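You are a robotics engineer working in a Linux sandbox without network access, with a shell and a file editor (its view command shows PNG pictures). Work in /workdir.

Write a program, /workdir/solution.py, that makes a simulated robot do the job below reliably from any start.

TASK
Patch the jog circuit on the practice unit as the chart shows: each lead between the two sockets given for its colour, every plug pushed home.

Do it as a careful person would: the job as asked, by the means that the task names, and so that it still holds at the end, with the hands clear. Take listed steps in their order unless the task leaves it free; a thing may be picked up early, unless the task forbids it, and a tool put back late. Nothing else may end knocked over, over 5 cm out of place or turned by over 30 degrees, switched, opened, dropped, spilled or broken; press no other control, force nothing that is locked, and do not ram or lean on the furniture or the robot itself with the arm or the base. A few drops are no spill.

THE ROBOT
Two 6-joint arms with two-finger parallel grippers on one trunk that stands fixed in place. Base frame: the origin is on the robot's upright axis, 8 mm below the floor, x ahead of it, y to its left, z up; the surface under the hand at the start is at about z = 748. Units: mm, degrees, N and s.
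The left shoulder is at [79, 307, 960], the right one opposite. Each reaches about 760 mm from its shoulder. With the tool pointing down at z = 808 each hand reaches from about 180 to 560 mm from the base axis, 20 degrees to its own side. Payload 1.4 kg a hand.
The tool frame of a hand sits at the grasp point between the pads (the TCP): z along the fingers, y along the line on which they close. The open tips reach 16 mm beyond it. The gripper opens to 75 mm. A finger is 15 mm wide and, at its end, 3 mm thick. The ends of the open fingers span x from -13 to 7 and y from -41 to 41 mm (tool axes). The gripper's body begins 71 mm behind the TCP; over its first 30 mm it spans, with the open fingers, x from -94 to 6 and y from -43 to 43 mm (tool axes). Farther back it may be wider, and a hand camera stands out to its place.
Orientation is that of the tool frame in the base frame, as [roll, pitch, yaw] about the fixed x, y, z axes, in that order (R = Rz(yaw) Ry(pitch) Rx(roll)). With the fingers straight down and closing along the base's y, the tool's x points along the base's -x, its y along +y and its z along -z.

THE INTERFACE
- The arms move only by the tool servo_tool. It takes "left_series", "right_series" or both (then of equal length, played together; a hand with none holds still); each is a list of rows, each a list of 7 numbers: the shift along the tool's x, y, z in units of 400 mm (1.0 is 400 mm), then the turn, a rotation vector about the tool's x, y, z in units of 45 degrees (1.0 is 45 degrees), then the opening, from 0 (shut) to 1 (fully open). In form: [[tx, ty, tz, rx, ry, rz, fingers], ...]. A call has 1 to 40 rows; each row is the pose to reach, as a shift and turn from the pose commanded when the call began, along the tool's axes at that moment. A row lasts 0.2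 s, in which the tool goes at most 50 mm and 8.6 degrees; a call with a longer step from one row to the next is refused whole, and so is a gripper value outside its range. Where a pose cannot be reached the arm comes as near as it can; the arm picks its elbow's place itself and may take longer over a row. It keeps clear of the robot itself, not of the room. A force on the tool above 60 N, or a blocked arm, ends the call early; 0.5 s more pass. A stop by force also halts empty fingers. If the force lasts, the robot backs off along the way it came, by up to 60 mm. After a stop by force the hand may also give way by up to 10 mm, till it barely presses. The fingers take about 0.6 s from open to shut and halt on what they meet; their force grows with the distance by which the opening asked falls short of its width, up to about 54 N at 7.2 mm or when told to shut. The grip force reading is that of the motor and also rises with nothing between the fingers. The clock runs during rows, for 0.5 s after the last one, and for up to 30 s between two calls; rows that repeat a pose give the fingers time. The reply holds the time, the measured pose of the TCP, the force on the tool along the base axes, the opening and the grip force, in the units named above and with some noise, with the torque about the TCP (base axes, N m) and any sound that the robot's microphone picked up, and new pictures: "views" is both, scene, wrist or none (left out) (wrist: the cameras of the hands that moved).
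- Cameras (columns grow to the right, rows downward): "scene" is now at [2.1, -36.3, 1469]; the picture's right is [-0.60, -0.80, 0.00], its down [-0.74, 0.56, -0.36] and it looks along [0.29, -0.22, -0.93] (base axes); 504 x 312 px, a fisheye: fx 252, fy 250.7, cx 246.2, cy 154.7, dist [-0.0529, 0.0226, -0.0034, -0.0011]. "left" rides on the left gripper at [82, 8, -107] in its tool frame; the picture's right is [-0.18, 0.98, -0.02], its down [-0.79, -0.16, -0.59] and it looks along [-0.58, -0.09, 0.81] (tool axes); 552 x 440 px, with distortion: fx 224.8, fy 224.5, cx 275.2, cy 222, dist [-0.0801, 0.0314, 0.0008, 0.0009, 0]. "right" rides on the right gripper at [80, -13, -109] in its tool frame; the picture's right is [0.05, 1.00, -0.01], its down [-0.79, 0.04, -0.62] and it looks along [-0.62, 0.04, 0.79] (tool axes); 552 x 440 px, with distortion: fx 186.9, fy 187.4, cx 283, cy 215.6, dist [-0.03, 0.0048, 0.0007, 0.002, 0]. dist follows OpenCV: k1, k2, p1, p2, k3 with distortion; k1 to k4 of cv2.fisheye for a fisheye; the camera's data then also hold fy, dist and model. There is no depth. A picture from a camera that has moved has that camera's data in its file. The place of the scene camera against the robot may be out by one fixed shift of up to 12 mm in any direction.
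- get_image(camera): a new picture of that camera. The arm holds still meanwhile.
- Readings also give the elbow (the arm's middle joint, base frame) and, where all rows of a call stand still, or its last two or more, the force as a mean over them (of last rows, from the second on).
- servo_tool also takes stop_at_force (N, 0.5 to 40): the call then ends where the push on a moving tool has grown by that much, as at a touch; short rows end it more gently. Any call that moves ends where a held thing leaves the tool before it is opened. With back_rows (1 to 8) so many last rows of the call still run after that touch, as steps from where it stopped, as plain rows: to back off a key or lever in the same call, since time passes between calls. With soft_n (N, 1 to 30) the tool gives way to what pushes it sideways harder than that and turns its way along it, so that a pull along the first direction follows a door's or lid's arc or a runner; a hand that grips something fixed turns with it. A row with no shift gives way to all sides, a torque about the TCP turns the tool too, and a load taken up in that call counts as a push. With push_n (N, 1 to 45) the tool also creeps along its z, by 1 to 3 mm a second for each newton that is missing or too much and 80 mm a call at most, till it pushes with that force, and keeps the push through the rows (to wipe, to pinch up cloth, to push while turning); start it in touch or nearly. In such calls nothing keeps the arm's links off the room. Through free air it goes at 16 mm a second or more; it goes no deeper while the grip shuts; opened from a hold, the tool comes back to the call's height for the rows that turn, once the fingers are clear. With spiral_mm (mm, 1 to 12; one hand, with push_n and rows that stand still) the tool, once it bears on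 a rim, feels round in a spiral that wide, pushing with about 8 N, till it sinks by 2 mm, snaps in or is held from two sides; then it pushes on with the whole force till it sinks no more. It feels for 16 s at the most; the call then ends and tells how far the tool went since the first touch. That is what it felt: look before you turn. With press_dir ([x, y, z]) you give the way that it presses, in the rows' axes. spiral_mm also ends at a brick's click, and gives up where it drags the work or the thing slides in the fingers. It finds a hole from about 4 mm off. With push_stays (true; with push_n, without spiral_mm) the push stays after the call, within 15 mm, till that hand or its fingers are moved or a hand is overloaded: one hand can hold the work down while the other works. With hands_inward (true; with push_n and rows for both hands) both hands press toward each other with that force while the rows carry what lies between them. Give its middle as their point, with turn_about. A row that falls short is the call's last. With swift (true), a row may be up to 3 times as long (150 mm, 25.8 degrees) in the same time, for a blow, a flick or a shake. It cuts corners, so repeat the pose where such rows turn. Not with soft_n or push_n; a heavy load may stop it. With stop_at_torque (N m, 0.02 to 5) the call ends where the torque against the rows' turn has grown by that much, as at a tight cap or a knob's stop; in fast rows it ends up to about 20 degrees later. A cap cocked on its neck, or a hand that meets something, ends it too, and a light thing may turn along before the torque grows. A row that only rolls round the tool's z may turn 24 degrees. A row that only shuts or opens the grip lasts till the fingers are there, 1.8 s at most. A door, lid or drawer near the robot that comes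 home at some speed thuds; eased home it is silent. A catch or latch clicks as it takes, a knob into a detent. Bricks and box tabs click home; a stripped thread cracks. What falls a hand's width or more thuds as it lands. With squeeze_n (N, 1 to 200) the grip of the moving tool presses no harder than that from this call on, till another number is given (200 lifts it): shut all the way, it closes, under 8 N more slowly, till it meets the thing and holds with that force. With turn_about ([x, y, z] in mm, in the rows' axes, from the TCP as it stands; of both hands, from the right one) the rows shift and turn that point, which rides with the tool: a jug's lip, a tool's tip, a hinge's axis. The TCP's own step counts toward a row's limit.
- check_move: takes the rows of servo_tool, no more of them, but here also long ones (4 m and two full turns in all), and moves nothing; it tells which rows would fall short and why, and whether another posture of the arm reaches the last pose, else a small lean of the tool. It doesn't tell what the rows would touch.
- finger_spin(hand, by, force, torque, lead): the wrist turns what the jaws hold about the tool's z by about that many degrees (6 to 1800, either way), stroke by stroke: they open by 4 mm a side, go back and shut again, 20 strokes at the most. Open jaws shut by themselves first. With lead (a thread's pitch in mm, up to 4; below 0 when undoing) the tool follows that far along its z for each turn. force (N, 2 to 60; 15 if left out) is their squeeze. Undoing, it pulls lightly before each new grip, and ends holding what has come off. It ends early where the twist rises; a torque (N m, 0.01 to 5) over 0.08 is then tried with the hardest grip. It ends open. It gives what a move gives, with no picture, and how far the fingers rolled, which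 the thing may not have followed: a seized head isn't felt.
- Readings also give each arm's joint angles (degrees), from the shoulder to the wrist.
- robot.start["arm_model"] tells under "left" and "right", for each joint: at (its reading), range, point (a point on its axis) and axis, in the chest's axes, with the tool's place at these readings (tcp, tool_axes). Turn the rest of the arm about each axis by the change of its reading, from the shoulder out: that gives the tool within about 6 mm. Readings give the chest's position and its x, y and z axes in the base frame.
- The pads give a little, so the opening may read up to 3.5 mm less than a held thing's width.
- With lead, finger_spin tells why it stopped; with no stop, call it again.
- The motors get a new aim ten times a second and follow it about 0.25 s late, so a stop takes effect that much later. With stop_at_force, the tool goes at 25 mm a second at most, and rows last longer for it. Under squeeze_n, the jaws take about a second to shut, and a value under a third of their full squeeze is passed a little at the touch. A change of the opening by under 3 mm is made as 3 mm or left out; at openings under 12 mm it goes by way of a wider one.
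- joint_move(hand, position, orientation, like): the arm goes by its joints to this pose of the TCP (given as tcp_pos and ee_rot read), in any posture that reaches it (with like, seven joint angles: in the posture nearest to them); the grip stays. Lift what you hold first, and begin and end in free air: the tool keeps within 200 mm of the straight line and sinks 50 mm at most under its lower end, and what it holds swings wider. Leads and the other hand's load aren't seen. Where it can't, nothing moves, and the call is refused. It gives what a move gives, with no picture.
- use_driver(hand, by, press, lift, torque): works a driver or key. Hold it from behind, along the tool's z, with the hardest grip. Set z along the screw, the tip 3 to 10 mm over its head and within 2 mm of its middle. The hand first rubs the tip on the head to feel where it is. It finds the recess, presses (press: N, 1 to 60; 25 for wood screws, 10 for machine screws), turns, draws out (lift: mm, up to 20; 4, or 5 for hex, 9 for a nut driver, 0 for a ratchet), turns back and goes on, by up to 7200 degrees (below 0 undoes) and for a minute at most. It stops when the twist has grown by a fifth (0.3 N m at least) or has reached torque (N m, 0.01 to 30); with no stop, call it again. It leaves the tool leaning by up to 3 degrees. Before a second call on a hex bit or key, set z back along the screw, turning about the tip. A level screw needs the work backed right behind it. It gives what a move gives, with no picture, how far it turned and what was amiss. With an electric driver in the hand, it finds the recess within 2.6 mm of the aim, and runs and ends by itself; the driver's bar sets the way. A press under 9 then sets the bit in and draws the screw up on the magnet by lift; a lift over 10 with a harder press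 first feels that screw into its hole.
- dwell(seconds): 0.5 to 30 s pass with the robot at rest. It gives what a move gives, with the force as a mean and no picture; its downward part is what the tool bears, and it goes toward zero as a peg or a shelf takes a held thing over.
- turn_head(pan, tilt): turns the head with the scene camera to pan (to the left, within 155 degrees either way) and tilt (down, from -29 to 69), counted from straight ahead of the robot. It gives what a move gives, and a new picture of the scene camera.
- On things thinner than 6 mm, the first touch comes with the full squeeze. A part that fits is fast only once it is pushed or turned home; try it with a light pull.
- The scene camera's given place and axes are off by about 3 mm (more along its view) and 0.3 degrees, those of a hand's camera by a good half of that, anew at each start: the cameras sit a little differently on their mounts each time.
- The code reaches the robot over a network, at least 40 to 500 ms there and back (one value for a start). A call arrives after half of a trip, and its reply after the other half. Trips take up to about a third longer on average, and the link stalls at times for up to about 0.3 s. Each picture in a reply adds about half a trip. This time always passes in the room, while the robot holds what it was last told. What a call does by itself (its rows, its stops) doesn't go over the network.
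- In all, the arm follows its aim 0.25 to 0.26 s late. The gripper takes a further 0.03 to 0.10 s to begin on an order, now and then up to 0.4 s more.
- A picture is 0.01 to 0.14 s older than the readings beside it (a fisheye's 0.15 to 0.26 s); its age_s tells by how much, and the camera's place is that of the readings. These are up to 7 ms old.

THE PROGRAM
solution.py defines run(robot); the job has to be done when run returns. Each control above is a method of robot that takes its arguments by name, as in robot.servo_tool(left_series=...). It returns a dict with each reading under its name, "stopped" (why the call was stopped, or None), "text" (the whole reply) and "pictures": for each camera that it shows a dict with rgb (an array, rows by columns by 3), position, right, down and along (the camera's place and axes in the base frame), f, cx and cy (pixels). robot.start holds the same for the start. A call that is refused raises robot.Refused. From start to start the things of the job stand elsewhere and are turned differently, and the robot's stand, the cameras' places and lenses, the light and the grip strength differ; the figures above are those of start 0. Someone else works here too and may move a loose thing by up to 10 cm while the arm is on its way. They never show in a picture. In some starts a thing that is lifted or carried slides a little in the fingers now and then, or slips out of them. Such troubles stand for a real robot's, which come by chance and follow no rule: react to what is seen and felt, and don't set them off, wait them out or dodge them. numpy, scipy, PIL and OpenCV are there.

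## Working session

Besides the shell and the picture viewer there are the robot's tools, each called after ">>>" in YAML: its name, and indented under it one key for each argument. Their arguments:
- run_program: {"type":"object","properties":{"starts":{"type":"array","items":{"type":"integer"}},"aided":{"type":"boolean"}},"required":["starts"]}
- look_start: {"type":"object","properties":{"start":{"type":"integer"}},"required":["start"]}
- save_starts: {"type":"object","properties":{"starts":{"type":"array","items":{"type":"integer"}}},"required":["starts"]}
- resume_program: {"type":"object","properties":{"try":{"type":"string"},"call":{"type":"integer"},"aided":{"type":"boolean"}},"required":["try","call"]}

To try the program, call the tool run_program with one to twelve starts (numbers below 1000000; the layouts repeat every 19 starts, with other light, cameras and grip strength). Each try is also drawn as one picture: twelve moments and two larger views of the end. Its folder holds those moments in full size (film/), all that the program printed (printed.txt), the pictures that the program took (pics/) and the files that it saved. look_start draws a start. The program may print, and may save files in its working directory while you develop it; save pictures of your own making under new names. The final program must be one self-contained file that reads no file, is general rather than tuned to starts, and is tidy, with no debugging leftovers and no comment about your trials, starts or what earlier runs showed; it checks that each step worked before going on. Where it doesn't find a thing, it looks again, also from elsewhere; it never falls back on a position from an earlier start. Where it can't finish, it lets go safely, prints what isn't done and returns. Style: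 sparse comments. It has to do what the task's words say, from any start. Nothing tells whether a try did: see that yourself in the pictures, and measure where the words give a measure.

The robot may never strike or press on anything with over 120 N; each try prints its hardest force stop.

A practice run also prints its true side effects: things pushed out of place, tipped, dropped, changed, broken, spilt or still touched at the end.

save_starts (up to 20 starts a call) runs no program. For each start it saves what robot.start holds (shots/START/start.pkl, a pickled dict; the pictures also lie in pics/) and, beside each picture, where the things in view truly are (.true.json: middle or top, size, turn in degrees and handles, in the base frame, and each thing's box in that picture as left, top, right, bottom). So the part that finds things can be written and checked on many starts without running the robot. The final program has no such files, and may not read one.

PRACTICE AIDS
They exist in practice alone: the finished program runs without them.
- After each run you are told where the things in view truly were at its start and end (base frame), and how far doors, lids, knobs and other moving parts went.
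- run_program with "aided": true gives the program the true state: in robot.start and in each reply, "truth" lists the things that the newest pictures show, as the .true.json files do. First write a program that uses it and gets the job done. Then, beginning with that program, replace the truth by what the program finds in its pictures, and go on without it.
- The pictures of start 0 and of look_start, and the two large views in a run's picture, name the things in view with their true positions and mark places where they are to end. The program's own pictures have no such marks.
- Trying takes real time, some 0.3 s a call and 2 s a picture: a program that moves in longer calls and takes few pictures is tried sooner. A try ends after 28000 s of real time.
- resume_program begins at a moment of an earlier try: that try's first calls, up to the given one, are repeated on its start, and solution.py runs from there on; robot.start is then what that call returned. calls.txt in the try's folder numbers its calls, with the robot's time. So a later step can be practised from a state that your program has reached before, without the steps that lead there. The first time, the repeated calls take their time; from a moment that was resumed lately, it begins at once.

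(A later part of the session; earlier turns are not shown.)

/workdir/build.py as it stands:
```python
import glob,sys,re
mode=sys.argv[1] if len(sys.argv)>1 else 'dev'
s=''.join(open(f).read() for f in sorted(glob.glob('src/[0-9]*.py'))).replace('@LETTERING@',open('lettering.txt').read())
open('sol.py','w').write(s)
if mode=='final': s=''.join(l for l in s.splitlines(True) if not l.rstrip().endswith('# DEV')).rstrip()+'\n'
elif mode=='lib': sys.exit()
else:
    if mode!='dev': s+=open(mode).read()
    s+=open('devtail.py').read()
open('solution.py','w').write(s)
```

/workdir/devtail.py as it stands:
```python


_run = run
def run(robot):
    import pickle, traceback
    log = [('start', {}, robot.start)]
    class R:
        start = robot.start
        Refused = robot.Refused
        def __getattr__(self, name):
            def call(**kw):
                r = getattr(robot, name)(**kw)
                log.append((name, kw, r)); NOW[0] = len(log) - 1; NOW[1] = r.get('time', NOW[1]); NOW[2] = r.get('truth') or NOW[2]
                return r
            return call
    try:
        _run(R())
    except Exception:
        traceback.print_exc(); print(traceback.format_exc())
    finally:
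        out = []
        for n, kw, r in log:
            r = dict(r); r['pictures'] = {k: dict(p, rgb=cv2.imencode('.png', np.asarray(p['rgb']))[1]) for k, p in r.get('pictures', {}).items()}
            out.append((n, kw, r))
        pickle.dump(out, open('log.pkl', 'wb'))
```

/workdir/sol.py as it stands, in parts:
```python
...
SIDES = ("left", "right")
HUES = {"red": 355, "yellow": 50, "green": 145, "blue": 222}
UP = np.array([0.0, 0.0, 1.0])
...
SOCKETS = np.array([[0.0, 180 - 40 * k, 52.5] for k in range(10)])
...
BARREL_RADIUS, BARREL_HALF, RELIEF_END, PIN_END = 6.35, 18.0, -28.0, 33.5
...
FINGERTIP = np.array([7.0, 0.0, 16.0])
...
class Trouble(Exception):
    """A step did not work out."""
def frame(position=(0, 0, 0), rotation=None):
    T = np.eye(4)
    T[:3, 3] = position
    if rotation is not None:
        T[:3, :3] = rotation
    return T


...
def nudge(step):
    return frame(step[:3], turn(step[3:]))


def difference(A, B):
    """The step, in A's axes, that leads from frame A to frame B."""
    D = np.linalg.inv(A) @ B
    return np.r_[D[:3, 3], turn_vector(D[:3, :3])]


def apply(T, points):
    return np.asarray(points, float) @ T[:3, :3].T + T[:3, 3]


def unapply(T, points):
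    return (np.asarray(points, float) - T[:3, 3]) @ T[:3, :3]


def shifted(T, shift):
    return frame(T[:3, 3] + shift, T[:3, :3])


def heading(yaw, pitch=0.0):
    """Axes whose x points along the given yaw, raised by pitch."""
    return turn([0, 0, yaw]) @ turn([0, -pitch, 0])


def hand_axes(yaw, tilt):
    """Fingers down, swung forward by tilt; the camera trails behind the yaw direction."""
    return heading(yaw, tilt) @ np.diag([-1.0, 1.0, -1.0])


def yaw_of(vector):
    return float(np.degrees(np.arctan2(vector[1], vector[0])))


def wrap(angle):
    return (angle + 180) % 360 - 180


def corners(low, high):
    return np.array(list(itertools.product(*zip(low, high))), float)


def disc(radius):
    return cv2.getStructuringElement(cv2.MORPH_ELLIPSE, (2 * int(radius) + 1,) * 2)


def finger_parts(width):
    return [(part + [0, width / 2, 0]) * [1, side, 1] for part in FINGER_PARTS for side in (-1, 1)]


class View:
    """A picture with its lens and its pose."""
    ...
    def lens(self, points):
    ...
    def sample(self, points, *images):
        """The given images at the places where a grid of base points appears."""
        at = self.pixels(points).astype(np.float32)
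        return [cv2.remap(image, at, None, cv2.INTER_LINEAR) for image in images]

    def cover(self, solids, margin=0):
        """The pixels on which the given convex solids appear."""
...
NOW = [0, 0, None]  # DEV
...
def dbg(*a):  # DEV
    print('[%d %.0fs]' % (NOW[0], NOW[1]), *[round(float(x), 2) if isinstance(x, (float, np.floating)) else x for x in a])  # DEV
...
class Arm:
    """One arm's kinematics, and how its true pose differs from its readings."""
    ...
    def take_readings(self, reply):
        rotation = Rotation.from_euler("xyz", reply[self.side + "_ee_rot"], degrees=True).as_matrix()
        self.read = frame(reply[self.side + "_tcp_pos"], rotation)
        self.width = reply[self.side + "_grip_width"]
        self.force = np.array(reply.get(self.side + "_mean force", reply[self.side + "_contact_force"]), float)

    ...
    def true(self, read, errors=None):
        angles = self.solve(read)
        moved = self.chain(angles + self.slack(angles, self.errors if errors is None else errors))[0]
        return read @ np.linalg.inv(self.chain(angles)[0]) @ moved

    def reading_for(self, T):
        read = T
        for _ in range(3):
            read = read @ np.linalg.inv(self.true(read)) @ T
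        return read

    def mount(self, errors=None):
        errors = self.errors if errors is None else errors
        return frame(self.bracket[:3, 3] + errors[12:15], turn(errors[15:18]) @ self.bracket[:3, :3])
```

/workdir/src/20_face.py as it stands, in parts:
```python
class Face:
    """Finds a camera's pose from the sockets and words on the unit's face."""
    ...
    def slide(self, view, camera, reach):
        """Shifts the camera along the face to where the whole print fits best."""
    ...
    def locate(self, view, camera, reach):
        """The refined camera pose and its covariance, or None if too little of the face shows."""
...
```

View /workdir/v/a.png

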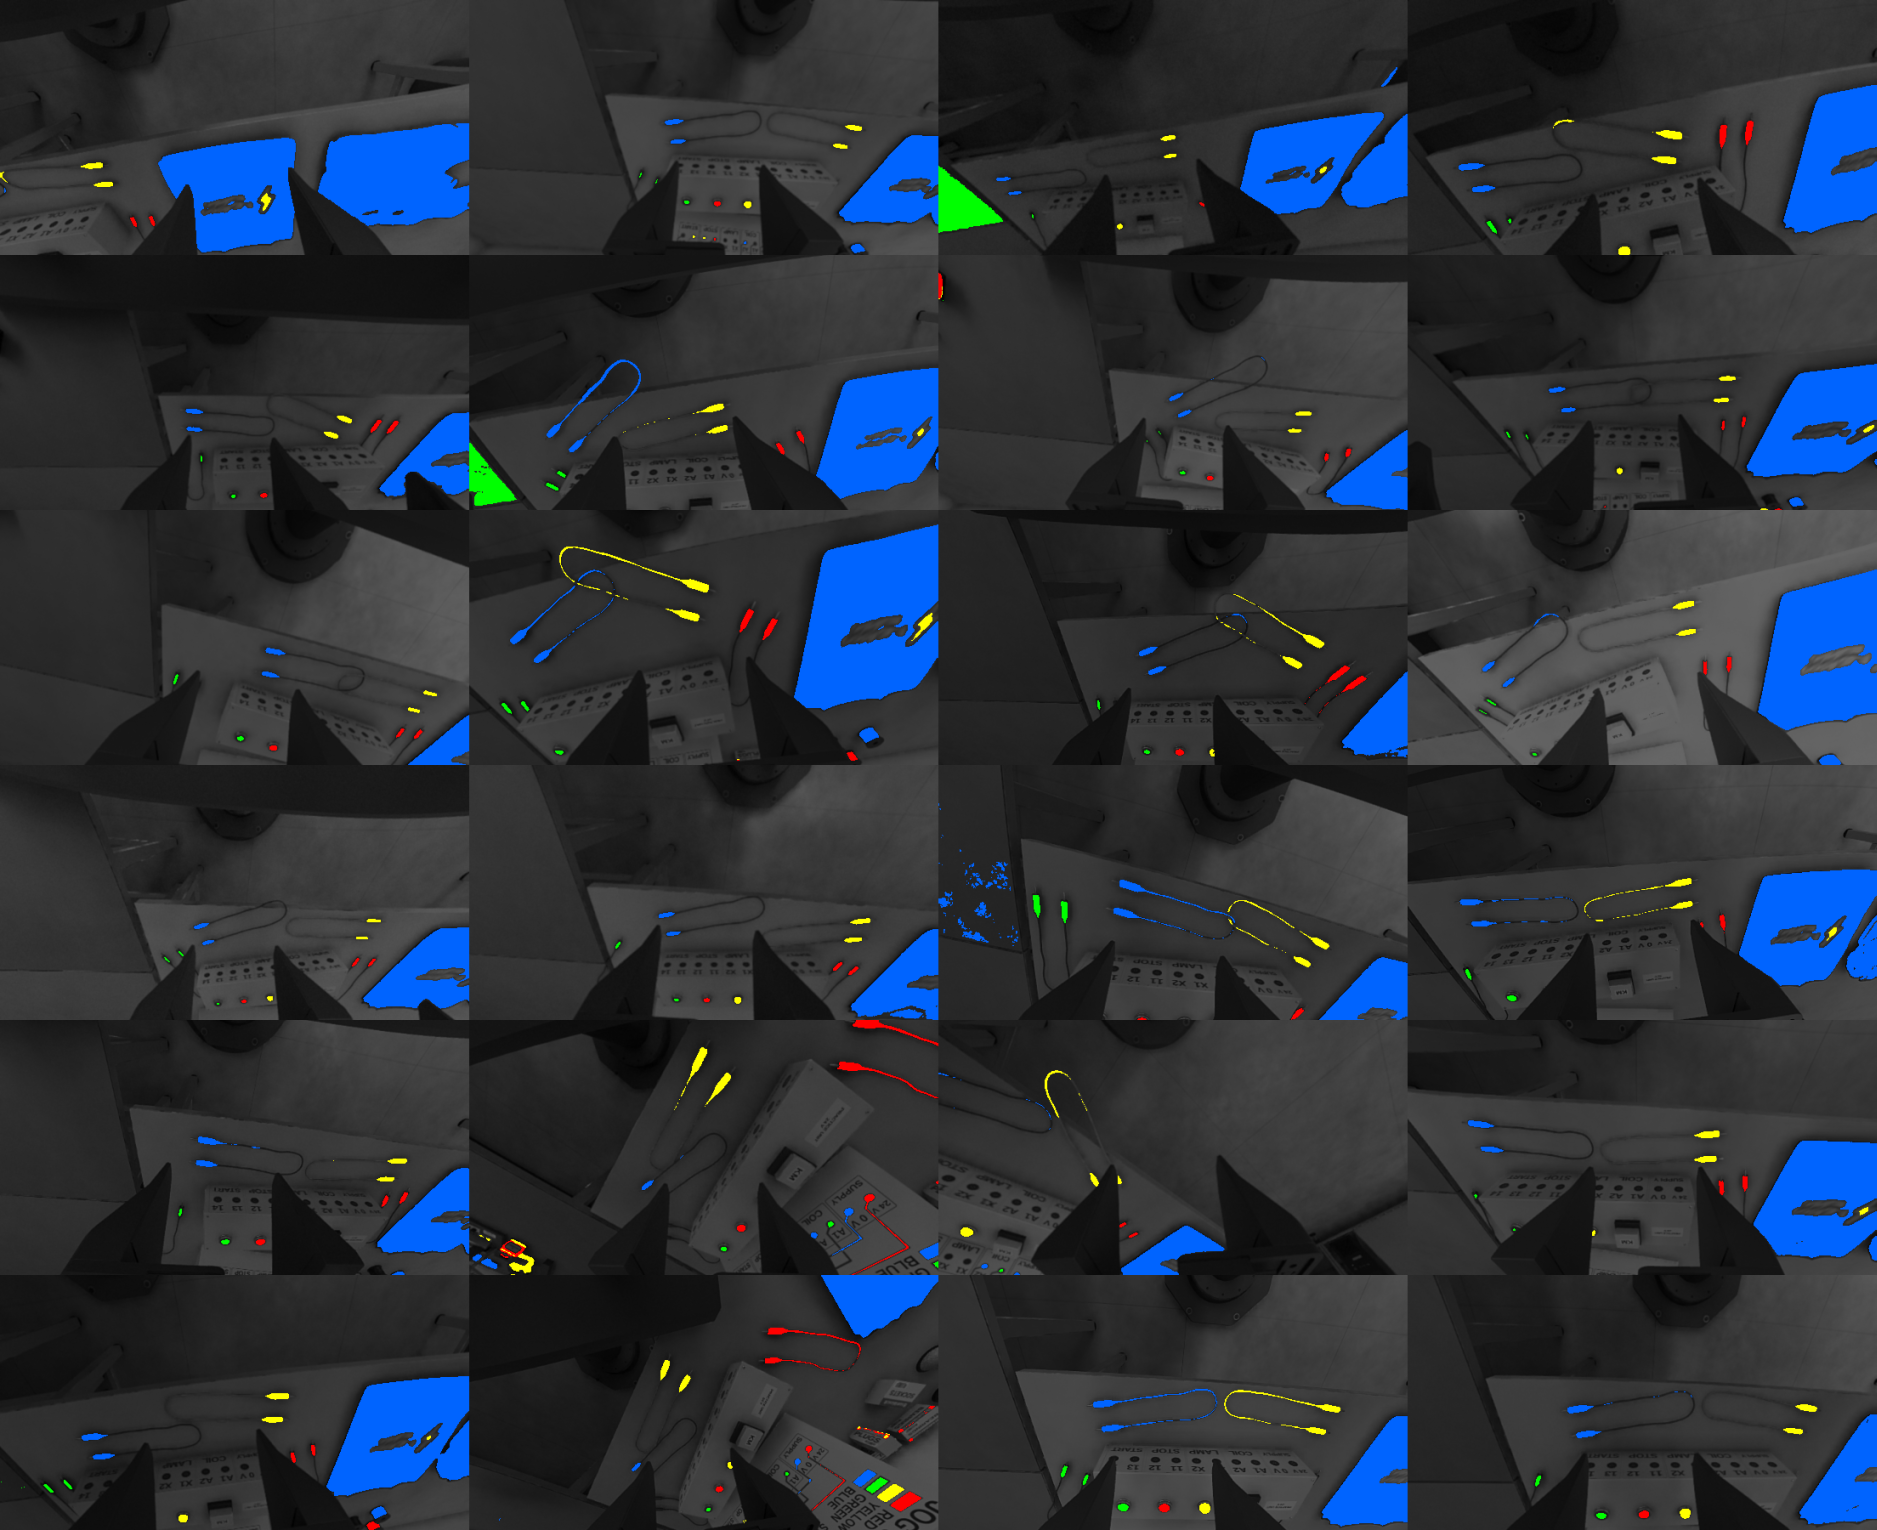

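```bash
cd /workdir; cat >> src/20_face.py <<'E'
E
python3 - <<'E'
s=open('src/20_face.py').read().rstrip('\n')+'''

    def search(self, view, bench):
        """The unit's frame and scale from its row of sockets in a head picture, or None."""
        x, y = np.meshgrid(np.arange(60.0, 860, 2), np.arange(-840.0, 840, 2), indexing="ij")
        grey, = view.sample(np.stack([x, y, 0 * x + bench + SOCKETS[0, 2]], -1), view.grey)
        dark = cv2.GaussianBlur(np.log(grey + 20), (0, 0), 7) - cv2.GaussianBlur(np.log(grey + 20), (0, 0), 2)
        spots = np.argwhere((dark == ndimage.maximum_filter(dark, 5)) & (dark > 0.05))
        rows = (spots[:, None] - spots[None]) * 2
        length = np.linalg.norm(rows, axis=-1)
        first, last = np.nonzero((length > 295) & (length < 410) & (rows[..., 1] > 0))
        if not len(first):
            return None
        along = np.linspace(spots[first], spots[last], 19).round().astype(int)
        beat = dark[along[..., 0], along[..., 1]]
        beat = np.sort(np.minimum(beat[:-1:2], beat[2::2]) - beat[1::2], 0)[1:7].mean(0)
        best = (0.55, None)
        for k in np.argsort(-beat)[:25]:
            middle = (spots[first[k]] + spots[last[k]]) + [x[0, 0], y[0, 0]]
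            scale = length[first[k], last[k]] / 360
            unit = frame([*middle, bench], heading(yaw_of(rows[first[k], last[k]]) - 90))
            camera = np.linalg.inv(unit) @ view.pose
            camera[:3, 3] /= scale
            if camera[0, 3] < -150:
                slid, score = self.slide(view, camera, 48)
                if score > best[0]:
                    best = (score, (unit @ frame([0, (camera - slid)[1, 3] * scale, 0]), scale))
        dbg('search score', best[0])  # DEV
        return best[1]


'''
open('src/20_face.py','w').write(s)
E
cat > src/25_plug.py <<'E'
def outline_distance(outline, pixels):
    """Signed distance of pixels from the convex hull of some picture points."""
    hull = outline[cv2.convexHull(outline.astype(np.float32), returnPoints=False).ravel()]
    edges = np.roll(hull, -1, 0) - hull
    normals = edges[:, ::-1] * [1, -1] / (np.linalg.norm(edges, axis=1, keepdims=True) + 1e-9)
    return (pixels @ normals.T - (hull * normals).sum(1)).max(1)


def soft_inside(distance, blur):
    return 1 / (1 + np.exp(np.clip(distance / blur, -30, 30)))


def fingertip_offset(view, tool, width, side):
    """How many pixels a fingertip lies from where it is expected, or None if it isn't seen cleanly."""
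    wedge = np.array([[7, .3, 16], [7, 2.9, 16], [-8, .3, 16], [7, 7, -6], [-29, 0, -6], [-29, 7, -6]])
    outline = view.pixels(apply(tool, (wedge + [0, width / 2, 0]) * [1, side, 1]))
    guess = np.array([0, 0, 1.5])
    for reach in (12, 8):
        cols, rows = np.meshgrid(np.arange(-reach, reach + 1), np.arange(3 - reach, reach + 1))
        pixels = np.c_[cols.ravel(), rows.ravel()] + (outline[:2].mean(0) + guess[:2]).round().astype(int)
        grey = view.grey[pixels[:, 1], pixels[:, 0]]
        grey = (grey - grey.mean()) / (grey.std() + 1)

        def misfit(x):
            dark = soft_inside(outline_distance(outline + x[:2], pixels), x[2])
            return grey + (dark - dark.mean()) / (dark.std() + 1e-6)

        fit = least_squares(misfit, guess, bounds=([-10, -10, 0.3], [10, 10, 2]))
        guess = fit.x
    return guess[:2] if fit.fun.std() < 0.25 else None


def ring(x, radius):
    angles = np.linspace(0, 2 * np.pi, 16, endpoint=False)
    return np.c_[np.full(16, x), radius * np.cos(angles), radius * np.sin(angles)]


# Plug frame: origin in the middle of the barrel, x toward the pin.
BARREL = np.r_[ring(BARREL_HALF, BARREL_RADIUS), ring(-11, BARREL_RADIUS + 0.2), ring(-BARREL_HALF, 5.6)]
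RELIEF = np.r_[ring(0, 4.5), ring(-BARREL_HALF, 3.8), ring(RELIEF_END, 2.5)]
CORD = np.r_[ring(0, 1.8), ring(RELIEF_END - 22, 1.8)]


def colour_maps(view, bench_colour):
    """For each lead colour, how much of it each pixel has beyond the bench's own colour."""
    relative = (view.rgb + 6) / (bench_colour + 6).astype(np.float32)
    hue, saturation, _ = np.moveaxis(cv2.cvtColor(cv2.GaussianBlur(relative, (0, 0), 0.7), cv2.COLOR_RGB2HSV), -1, 0)
    strength = np.ptp(relative, axis=-1) / np.sqrt(relative.max(-1) + 0.1)
    maps = {}
    for colour, centre in HUES.items():
        gate = np.clip(((34 if colour in ("red", "yellow") else 44) - abs(wrap(hue - centre))) / 10, 0, 1)
        vivid = cv2.dilate(((gate > 0.5) & (saturation > 0.38)).astype(np.uint8), disc(2))
        maps[colour] = strength * gate * np.maximum(vivid, np.clip((saturation - 0.15) / 0.25, 0, 1))
    return maps


class Outline:
    """Compares a plug pose with the coloured pixels around it in one picture."""

    def __init__(self, view, colour, plug, scale, margin=5.0):
        self.view, self.scale = view, scale
        solids = [apply(plug, part * scale) for part in (BARREL, RELIEF)]
        self.zoom = view.focal[0] / max(unapply(view.pose, plug[:3, 3])[2], 40)
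        near = view.cover(solids, max(3, margin * self.zoom))
        rows, cols = np.nonzero(near & (view.open > 0))
        self.pixels = np.c_[cols, rows].astype(float)
        self.visible = len(rows) / max(near.sum(), 1) * (view.pixels(solids[0]).min() > 0)
        amount = view.colours[colour][rows, cols]
        self.level = max(np.percentile(amount, 85), 0.25) if len(rows) else 1
        self.seen = np.clip((amount / self.level - 0.15) / 0.7, 0, 1)

    def drawn(self, plug, blur=0.45):
        return soft_inside(np.min([outline_distance(self.view.pixels(apply(plug, part * self.scale)), self.pixels)
                                   for part in (BARREL, RELIEF, CORD)], 0), blur)

    def misfit(self, plug, blur=0.45):
        return self.drawn(plug, blur) - self.seen

    def overlap(self, plug):
        drawn = self.drawn(plug)
        return np.minimum(drawn, self.seen).sum() / max(np.maximum(drawn, self.seen).sum(), 1)


def moved_plug(plug, step):
    """The plug shifted along its own axes, then turned by a yaw and a pitch."""
    return plug @ frame(step[:3], heading(step[3], step[4]))


def fit_plug(views, colour, plug, scale, doubt):
    """Fits a plug to the pictures, each of its five freedoms held by its doubt; gives pose and overlap."""
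    step, doubt = np.zeros(5), np.array(doubt, float)
    for margin, blur in ((7, 1.2), (4, 0.45)):
        outlines = [Outline(view, colour, moved_plug(plug, step), scale, margin) for view in views]
        outlines = [outline for outline in outlines if len(outline.seen) > 40]
        if not outlines:
            return plug, 0.0

        def misfit(x):
            return np.concatenate([*(o.misfit(moved_plug(plug, x), blur) / 0.6 for o in outlines), x / doubt])

        step = least_squares(misfit, step, x_scale=[1, 1, 1, 3, 3], max_nfev=15, ftol=1e-4).x
    return moved_plug(plug, step), min(o.overlap(moved_plug(plug, step)) for o in outlines)


E
cat > src/40_cell.py <<'E'
class Cell:
    """The robot at the bench: moves the hands, and keeps the unit's place and the arms' errors up to date."""
    UNIT_DOUBT = np.array([20, 20, 14, 2.5, 0.035])

    def __init__(self, robot):
        self.robot = robot
        self.face = Face()
        self.arms = {side: Arm(side, robot.start) for side in SIDES}
        self.state = np.r_[0, 0, 742, 0, 1, np.zeros(2 * len(Arm.DOUBT))]
        self.doubt = np.diag(np.r_[self.UNIT_DOUBT, Arm.DOUBT, Arm.DOUBT] ** 2)
        self.slots = {side: 5 + k * len(Arm.DOUBT) + np.arange(len(Arm.DOUBT)) for k, side in enumerate(SIDES)}
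        self.tip_sightings = dict.fromkeys(SIDES, 0)
        self.bench_colour = {}
        self.dice = np.random.default_rng(0)

    @property
    def unit(self):
        return frame(self.state[:3], heading(self.state[3]))

    @property
    def bench(self):
        return self.state[2]

    @property
    def yaw(self):
        return self.state[3]

    @property
    def scale(self):
        return self.state[4]

    def linearise(self, arm, misfit):
        base = misfit(self.state)
        slope = np.zeros((len(base), len(self.state)))
        for i in [*range(5), *self.slots[arm.side]]:
            slope[:, i] = (misfit(self.state + 1e-3 * (np.arange(len(self.state)) == i)) - base) / 1e-3
        return base, slope

    def learn(self, arm, misfit, noise, limit):
        """One Kalman step toward misfit(state) = 0, unless that is more surprising than the limit."""
        base, slope = self.linearise(arm, misfit)
        weight = np.linalg.inv(slope @ self.doubt @ slope.T + noise)
        self.last_surprise = (base, base @ weight @ base)  # DEV
        if base @ weight @ base > limit:
            return False
        gain = self.doubt @ slope.T @ weight
        self.state = self.state - gain @ base
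        keep = np.eye(len(self.state)) - gain @ slope
        self.doubt = keep @ self.doubt @ keep.T + gain @ noise @ gain.T
        for side, slots in self.slots.items():
            self.arms[side].errors = self.state[slots]
        return True

    def sight_tips(self, arm, view):
        offsets = [fingertip_offset(view, view.tool, arm.width, side) for side in (-1, 1)]
        if any(offset is None for offset in offsets):
            return
        tips = np.array([[7, side * (arm.width / 2 + 1.5), 14] for side in (-1, 1)])
        seen = view.lens(unapply(arm.mount(), tips)) + offsets

        def misfit(state):
            return (view.lens(unapply(arm.mount(state[self.slots[arm.side]]), tips)) - seen).ravel()

        self.tip_sightings[arm.side] += self.learn(arm, misfit, np.eye(4) * 0.4 ** 2, 30)
        dbg('tips', arm.side, arm.width, *self.last_surprise, arm.errors[12:15])  # DEV

    def sight_face(self, arm, view, read):
        """Updates the estimates from the face; gives the camera's pose as the face shows it, or None."""
        def camera(state):
            errors = state[self.slots[arm.side]]
            T = np.linalg.inv(frame(state[:3], heading(state[3]))) @ arm.true(read, errors) @ arm.mount(errors)
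            return frame(T[:3, 3] / state[4], T[:3, :3])

        expected = camera(self.state)
        shown, = view.sample(apply(self.unit, SOCKETS * self.scale)[None], view.clear)
        if expected[0, 3] > -50 or shown.sum() < 2:
            return None
        _, slope = self.linearise(arm, lambda state: difference(expected, camera(state)))
        spread = slope @ self.doubt @ slope.T
        found = self.face.locate(view, expected, 0) if np.trace(spread) < 25 else None
        if found is None:
            steps = self.dice.multivariate_normal(np.zeros(6), spread / 2 + np.diag([16, 16, 16, 1, 1, 1]), 24)
            tries = [self.face.slide(view, expected @ nudge(step), 48) for step in [np.zeros(6), *steps]]
            best, score = max(tries, key=lambda t: t[1])
            found = self.face.locate(view, best, 0) if score > 0.3 else None
        if found is None:
            return None
        seen, noise = found
        play = np.diag([0.7, 0.7, 0.7, 0.25, 0.25, 0.25]) ** 2

        def misfit(state):
            return difference(seen, camera(state))

        if not self.learn(arm, misfit, noise + play, 45):
            dbg('SURPRISE', *self.last_surprise, self.face.last)  # DEV
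            if np.trace(noise[:3, :3]) > 9:
                return None
            self.doubt[[0, 1, 3], [0, 1, 3]] += [100, 100, 9]
            self.learn(arm, misfit, noise + 4 * play, np.inf)
        dbg('face', arm.side, self.face.last[:2], *self.last_surprise, self.state[:4], 1000 * self.scale)  # DEV
        pull = noise @ np.linalg.inv(noise + 4 * play) @ misfit(self.state)
        seen = seen @ nudge(pull)
        return self.unit @ frame(seen[:3, 3] * self.scale, seen[:3, :3])

    def look(self, arm, reply=None):
        """A picture from a hand, placed as exactly as what it shows allows."""
        if reply is None or arm.side not in reply["pictures"]:
            reply = self.robot.get_image(camera=arm.side)
        view = View(reply["pictures"][arm.side])
        if arm.bracket is None:
            arm.bracket = np.linalg.inv(arm.read) @ view.pose
        read = view.pose @ np.linalg.inv(arm.bracket)

        def place(tool):
            view.tool, view.pose = tool, tool @ arm.mount()

        place(arm.true(read))
        if self.tip_sightings[arm.side] < 6 and arm.opening > 25:
            self.sight_tips(arm, view)
            place(arm.true(read))
        hand = [apply(view.tool, part) for part in (*finger_parts(arm.width), corners([-98, -45, -95], [4, 45, -56]))]
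        view.open = view.clear * ~view.cover(hand)
        view.clear = view.clear * ~view.cover(hand, 2)
        self.tint(view, arm.side)
        view.clear[cv2.dilate((np.max(list(view.colours.values()), 0) > 0.3).astype(np.uint8), disc(1)) > 0] = 0
        seen = self.sight_face(arm, view, read)
        view.anchored = seen is not None
        place(seen @ np.linalg.inv(arm.mount()) if view.anchored else arm.true(read))
        view.drift = view.tool @ np.linalg.inv(arm.true(read))
        return view

    def tint(self, view, camera):
        x, y = np.meshgrid(np.arange(-110.0, -15, 4), np.arange(-220.0, 220, 4))
        rgb, clear = view.sample(apply(self.unit, np.stack([x, y, 0 * x], -1)), view.rgb, view.clear)
        if clear.mean() > 0.25:
            self.bench_colour[camera] = np.median(rgb[clear > 0], 0)
        view.colours = colour_maps(view, self.bench_colour.get(camera, np.percentile(view.rgb, 75, axis=(0, 1))))

    def call(self, name, **arguments):
        reply = getattr(self.robot, name)(**arguments)
        for arm in self.arms.values():
            if arm.side + "_tcp_pos" in reply:
                arm.take_readings(reply)
        return reply

    def rows(self, arm, targets, speed):
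        """Rows that lead from the commanded pose through the given read poses."""
        poses = [arm.command]
        for target in targets:
            start = poses[-1]
            step = difference(start, target)
            count = int(max(np.linalg.norm(step[:3]) / (speed / 5), np.linalg.norm(step[3:]) / 8)) + 1
            poses += [start @ nudge(step * k / count) for k in range(1, count + 1)]
        return poses[1:]

    def play(self, arm, poses, views="none", **options):
        rows = [[*(difference(arm.command, pose) / [400, 400, 400, 45, 45, 45]).tolist(),
                 float(np.clip(arm.opening / 75, 0, 1))] for pose in poses]
        reply = self.call("servo_tool", **{arm.side + "_series": rows}, views=views, **options)
        arm.command = poses[-1]
        reply["short"] = bool(reply["stopped"]) or "out of reach" in reply["text"]
        if reply["short"] or "push_n" in options:
            arm.command = arm.read
            dbg('short', reply['stopped'], [l for l in reply['text'].split('\n') if not l.startswith(('left_', 'right_', 'chest', 'head', 'time')) and 'joints allow' not in l])  # DEV
        return reply

    def move(self, arm, *targets, speed=150, rest=1, views="none", **options):
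        """Takes the hand through the given true poses."""
        poses = self.rows(arm, [arm.reading_for(target) for target in targets], speed)
        poses += poses[-1:] * rest
        while True:
            reply = self.play(arm, poses[:40], views if len(poses) <= 40 else "none", **options)
            poses = poses[40:]
            if not poses or reply["short"]:
                return reply

    def grip(self, arm, opening, views="none", **options):
        arm.opening = opening
        return self.play(arm, [arm.command] * 2, views, **options)

    def park(self, arm):
        sign = np.sign(arm.base[1])
        now = arm.true(arm.read)
        high = shifted(now, UP * max(0, self.bench + 230 - now[2, 3]))
        home = frame(arm.base + [170, 170 * sign, 0], hand_axes(45 * sign, 10))
        home[2, 3] = self.bench + 250
        self.move(arm, high, home, speed=220, rest=0)

    def find_unit(self):
        for pan, tilt in ((0, 52), (35, 52), (-35, 52), (15, 62), (-15, 42), (65, 55), (-65, 55)):
            view = View(self.call("turn_head", pan=pan, tilt=tilt)["pictures"]["scene"])
            found = self.face.search(view, self.bench)
            if found:
                self.state[:5] = [*found[0][:3, 3], yaw_of(found[0][:3, 0]), found[1]]
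                dbg('unit', self.state[:4], self.scale)  # DEV
                return view
        raise Trouble("the practice unit was not found")


E
cat > e1.py <<'E'
def truth(name):
    return [t for t in NOW[2] if t['name'].startswith(name)]
def run(robot):
    c=Cell(robot); L=c.arms['left']; R=c.arms['right']
    for a in (L,R): c.park(a)
    c.find_unit()
    def up(x,y,z,yaw,tilt): return c.unit@frame([x,y,z],hand_axes(yaw,tilt))
    for p in [(-110,160,190,-10,25),(-130,120,110,0,5),(-50,-60,120,0,45),(-50,160,120,0,45)]:
        v=c.look(L,c.move(L,up(*p),views='wrist'))
    plug=frame([361,360,c.bench+6.3],heading(95))
    tilt=30
    def grasp(plug,back,lift):
        R_=hand_axes(yaw_of(plug[:3,0]),tilt); tip=apply(plug,[-17-back,0,0]); tip[2]=c.bench+lift
        return frame(tip-R_@FINGERTIP,R_)
    L.opening=34
    c.move(L,up(-90,220,130,45,30),grasp(plug,0,110))
    for lift in(45,18):
        v=c.look(L,c.move(L,grasp(plug,0,lift),views='wrist'))
        plug,o=fit_plug([v],'yellow',plug,c.scale,[10,10,.3,20,1]); dbg('plug',plug[:3,3],yaw_of(plug[:3,0]),o)
    for lift in(6,3,1,-1,-3,0):
        r=c.move(L,grasp(plug,0,lift),speed=25,rest=2); dbg(lift,apply(L.true(L.read),FINGERTIP)[2]-c.bench,L.force)
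    v=c.look(L)
    r=c.grip(L,0,views='wrist'); dbg(L.width,r['left_grip_force'],L.force)
    v=c.look(L,r)
    held=np.linalg.inv(v.tool)@plug
    p2,o=fit_plug([v],'yellow',plug,c.scale,[10,10,.3,20,1]); dbg('plug',p2[:3,3],yaw_of(p2[:3,0]),o)
    held=np.linalg.inv(v.tool)@p2
    def check(v):
        p,o=fit_plug([v],'yellow',v.tool@held,c.scale,[5,3,2,5,10]); dbg('held',difference(v.tool@held,p),o,held[:3,3],truth('yellow practice plug'))
    v=c.look(L,c.move(L,grasp(plug,0,110),views='both')); check(v)
    def at(k,d): return c.unit@frame(SOCKETS[k]*c.scale-[PIN_END*c.scale+d,0,0])@np.linalg.inv(held)
    k=3
    c.move(L,up(-90,180,120,45,30),shifted(at(k,40),[0,0,50]),views='scene')
    v=c.look(L,c.move(L,at(k,15),views='both')); check(v)
    for i in range(2):
        v=c.look(L,c.move(L,np.linalg.inv(v.drift)@at(k,4),views='wrist',speed=40)); check(v)
        dbg('pin',unapply(c.unit,apply(v.tool@held,[PIN_END*c.scale,0,0]))-SOCKETS[k]*c.scale)
    c.move(R,up(-100,-250,200,40,40),up(-40,-40,130,75,55),views='wrist')
    D=np.linalg.inv(v.drift)
    for d in (1,-2,-5,-8,-11,-14,-17,-20,-24,-28):
        r=c.move(L,D@at(k,d),speed=15,rest=2,views='wrist' if d in(-5,-14,-28) else 'none')
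        dbg(d,unapply(c.unit,apply(v.drift@L.true(L.read)@held,[PIN_END*c.scale,0,0]))-SOCKETS[k]*c.scale,L.force,r['left_ft_torque'],[l for l in r['text'].split('\n') if 'sound' in l or 'heard' in l])
        if d in(-5,-14,-28): robot.get_image(camera='right'); dbg(truth('yellow practice plug'),truth('practice unit'))
        if r['short']: break
    c.move(L,D@at(k,-17),speed=15)
    c.grip(L,26,views='wrist')
    c.move(L,shifted(at(k,0),[0,0,40]),views='both'); robot.get_image(camera='right'); dbg(truth('yellow practice plug'),truth('practice unit'))
E
python3 build.py e1.py; python3 - <<'E'
from sol import *
import pickle,time
f=Face()
for s in range(19):
    st=pickle.load(open(f'shots/{s}/start.pkl','rb')); t=time.time(); o=f.search(View(st['pictures']['scene']),742)
    print(s,round(time.time()-t,1),o and (o[0][:3,3],round(yaw_of(o[0][:3,0])),round(o[1]*416.5)))
E
```

```text
[0 0s] search score 0.9
0 0.4 (array([ 473., -138.,  742.]), -2, 414)
[0 0s] search score 0.91
1 0.4 (array([466.,  24., 742.]), 1, 375)
[0 0s] search score 0.91
2 0.4 (array([466., -88., 742.]), -2, 375)
[0 0s] search score 0.93
3 0.4 (array([449., 116., 742.]), 0, 403)
[0 0s] search score 0.72
4 0.3 (array([508.4,  17.2, 742. ]), -6, 363)
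[0 0s] search score 0.91
5 0.4 (array([498.2, 220. , 742. ]), 10, 425)
[0 0s] search score 0.55
6 0.4 None
[0 0s] search score 0.55
7 0.4 None
[0 0s] search score 0.91
8 0.4 (array([525.,  53., 742.]), -1, 405)
[0 0s] search score 0.91
9 0.4 (array([508.2,  62.7, 742. ]), -8, 441)
[0 0s] search score 0.91
10 0.4 (array([479., -39., 742.]), 2, 359)
[0 0s] search score 0.55
11 0.3 None
[0 0s] search score 0.68
12 0.4 (array([512.2,  60.7, 742. ]), -7, 427)
[0 0s] search score 0.67
13 0.4 (array([474.7, -40.4, 742. ]), 9, 414)
[0 0s] search score 0.55
14 0.4 None
[0 0s] search score 0.88
15 0.4 (array([ 486.9, -150. ,  742. ]), 4, 429)
[0 0s] search score 0.91
16 0.4 (array([387.2, 375.5, 742. ]), 57, 380)
[0 0s] search score 0.55
17 0.3 None
[0 0s] search score 0.92
18 0.4 (array([ 404.2, -374.3,  742. ]), -39, 405)
```

>>> run_program:
  starts: [3]
  aided: true

```text
start 3: the program ran to its end; ended at 69 s after 41 calls; force stops 0; side effects: none; picture: runs/005_start3/film.png
truly, at the start (base frame, mm): red practice lead middle [589.0, 452.0, 735.0]; red practice plug middle [470.0, 396.0, 739.0], turned 106.0 degrees; red practice plug middle [456.0, 444.0, 739.0], turned 106.0 degrees; yellow practice lead middle [397.0, 232.0, 735.0]; yellow practice plug middle [361.0, 360.0, 739.0], turned 5.0 degrees; yellow practice plug middle [411.0, 364.0, 739.0], turned 5.0 degrees; green practice lead middle [650.0, -199.0, 735.0]; green practice plug middle [530.0, -142.0, 739.0], turned -104.0 degrees; green practice plug middle [517.0, -191.0, 739.0], turned -104.0 degrees; blue practice lead middle [384.0, 41.0, 735.0]; blue practice plug middle [345.0, -86.0, 739.0], turned -6.0 degrees; blue practice plug middle [395.0, -91.0, 739.0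], turned -6.0 degrees; red coil middle [206.0, -489.0, 758.0], turned -177.0 degrees; practice unit middle [515.0, 123.0, 794.0], turned -90.0 degrees; practice stop button middle [530.0, 44.0, 836.0], slid to -0.0 (shut 0.0, open 3.0); practice start button middle [530.0, -34.0, 836.0], slid to -0.0 (shut 0.0, open 3.0)
truly, at the end (base frame, mm): red practice lead middle [589.0, 452.0, 735.0]; red practice plug middle [470.0, 396.0, 739.0], turned 106.0 degrees; red practice plug middle [456.0, 444.0, 739.0], turned 106.0 degrees; yellow practice lead middle [315.0, 209.0, 730.0]; yellow practice plug middle [433.0, 182.0, 780.0], turned -91.0 degrees; yellow practice plug middle [390.0, 324.0, 739.0], turned -36.0 degrees; green practice lead middle [650.0, -199.0, 735.0]; green practice plug middle [517.0, -191.0, 739.0], turned -104.0 degrees; blue practice lead middle [384.0, 41.0, 735.0]; blue practice plug middle [345.0, -86.0, 739.0], turned -6.0 degrees; blue practice plug middle [395.0, -91.0, 739.0], turned -6.0 degrees; practice stop button middle [530.0, 44.0, 836.0], slid to -0.0 (shut 0.0, open 3.0); practice unit middle [515.0, 123.0, 794.0], turned -90.0 degrees; practice start button middle [530.0, -34.0, 836.0], slid to -0.0 (shut 0.0, open 3.0); wiring chart middle [819.0, 95.0, 868.0], turned -102.0 degrees
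truly, parts that move: practice stop button slides from 0 (shut) to 3 (open) mm: -0 at the start, -0 to -0 on the way, -0 at the end; practice start button slides from 0 (shut) to 3 (open) mm: -0 at the start, -0 to -0 on the way, -0 at the end
4, 0.0] []
[26 52s] -2 [-1.1  0.9 -0.3] [-9.   1.1  6.4] [0.0, -0.3, 0.04] []
[27 53s] -5 [-0.6  1.3 -1.4] [-9.4  0.7  7.6] [-0.04, -0.34, 0.05] []
[28 53s] [{'name': 'yellow practice plug', 'centre': [431.0, 182.0, 784.0], 'size': [13.0, 13.0, 49.0], 'yaw': -90.0, 'tilt': 94, 'foot_top_z': [776.0, 792.0]}, {'name': 'yellow practice plug', 'centre': [390.0, 324.0, 739.0], 'size': [13.0, 13.0, 49.0], 'yaw': -36.0, 'tilt': 90, 'foot_top_z': [730.0, 748.0]}] [{'name': 'practice unit', 'centre': [515.0, 123.0, 794.0], 'size': [409.0, 124.0, 124.0], 'yaw': -90.0, 'tilt': 0, 'foot_top_z': [732.0, 856.0]}]
[29 55s] -8 [ 0.2  1.1 -1.8] [-8.6  0.4  6. ] [0.06, -0.15, 0.01] []
[30 56s] -11 [ 0.7  1.2 -2.9] [-10.2   0.7   8.1] [0.03, -0.3, 0.06] []
[31 58s] -14 [ 1.1  1.4 -4.8] [-11.2   1.6   8.7] [-0.02, -0.41, 0.01] []
[32 58s] [{'name': 'yellow practice plug', 'centre': [432.0, 182.0, 783.0], 'size': [13.0, 13.0, 49.0], 'yaw': -90.0, 'tilt': 97, 'foot_top_z': [774.0, 793.0]}, {'name': 'yellow practice plug', 'centre': [390.0, 324.0, 739.0], 'size': [13.0, 13.0, 49.0], 'yaw': -36.0, 'tilt': 90, 'foot_top_z': [730.0, 748.0]}] [{'name': 'practice unit', 'centre': [515.0, 123.0, 794.0], 'size': [409.0, 124.0, 124.0], 'yaw': -90.0, 'tilt': 0, 'foot_top_z': [732.0, 856.0]}]
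[33 60s] -17 [ 1.6  1.2 -7.1] [-12.    1.    7.7] [-0.03, -0.36, 0.03] []
[34 61s] -20 [ 2.2  1.6 -8.6] [-11.1   0.4   7. ] [0.04, -0.32, 0.03] []
[35 63s] -24 [  2.8   1.6 -10.6] [-13.    0.5   8.6] [0.01, -0.29, 0.04] []
[36 64s] -28 [  3.5   1.7 -12.5] [-13.7   0.7   7.4] [0.0, -0.34, -0.01] []
[37 64s] [{'name': 'yellow practice plug', 'centre': [433.0, 182.0, 780.0], 'size': [13.0, 13.0, 49.0], 'yaw': -91.0, 'tilt': 105, 'foot_top_z': [768.0, 793.0]}, {'name': 'yellow practice plug', 'centre': [390.0, 324.0, 739.0], 'size': [13.0, 13.0, 49.0], 'yaw': -36.0, 'tilt': 90, 'foot_top_z': [730.0, 748.0]}] [{'name': 'practice unit', 'centre': [515.0, 123.0, 794.0], 'size': [409.0, 124.0, 124.0], 'yaw': -90.0, 'tilt': 0, 'foot_top_z': [732.0, 856.0]}]
[41 69s] [{'name': 'yellow practice plug', 'centre': [433.0, 182.0, 780.0], 'size': [13.0, 13.0, 49.0], 'yaw': -91.0, 'tilt': 107, 'foot_top_z': [766.0, 793.0]}, {'name': 'yellow practice plug', 'centre': [390.0, 324.0, 739.0], 'size': [13.0, 13.0, 49.0], 'yaw': -36.0, 'tilt': 90, 'foot_top_z': [730.0, 748.0]}] [{'name': 'practice unit', 'centre': [515.0, 123.0, 794.0], 'size': [409.0, 124.0, 124.0], 'yaw': -90.0, 'tilt': 0, 'foot_top_z': [732.0, 856.0]}]
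```

```bash
cd /workdir; ls; ls runs; wc -l src/*.py; cat build.py; cat devtail.py
```

```text
ba_poses.pkl
build.py
devtail.py
e1.py
faceT.npy
face_ba.py
lettering.txt
mont.py
pics
prof.py
runs
shots
sol.py
solution.py
src
start0
t1.py
t2.py
t3.py
t4.py
t5.py
t6.py
t7.py
u.py
v
002_start3
003_start3
005_start3
  157 src/10_base.py
    4 src/15_dev.py
  120 src/20_face.py
  104 src/25_plug.py
   90 src/30_arm.py
  199 src/40_cell.py
  674 total
import glob,sys,re
mode=sys.argv[1] if len(sys.argv)>1 else 'dev'
s=''.join(open(f).read() for f in sorted(glob.glob('src/[0-9]*.py'))).replace('@LETTERING@',open('lettering.txt').read())
open('sol.py','w').write(s)
if mode=='final': s=''.join(l for l in s.splitlines(True) if not l.rstrip().endswith('# DEV')).rstrip()+'\n'
elif mode=='lib': sys.exit()
else:
    if mode!='dev': s+=open(mode).read()
    s+=open('devtail.py').read()
open('solution.py','w').write(s)


_run = run
def run(robot):
    import pickle, traceback
    log = [('start', {}, robot.start)]
    class R:
        start = robot.start
        Refused = robot.Refused
        def __getattr__(self, name):
            def call(**kw):
                r = getattr(robot, name)(**kw)
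                log.append((name, kw, r)); NOW[0] = len(log) - 1; NOW[1] = r.get('time', NOW[1]); NOW[2] = r.get('truth') or NOW[2]
                return r
            return call
    try:
        _run(R())
    except Exception:
        traceback.print_exc(); print(traceback.format_exc())
    finally:
        out = []
        for n, kw, r in log:
            r = dict(r); r['pictures'] = {k: dict(p, rgb=cv2.imencode('.png', np.asarray(p['rgb']))[1]) for k, p in r.get('pictures', {}).items()}
            out.append((n, kw, r))
        pickle.dump(out, open('log.pkl', 'wb'))
```

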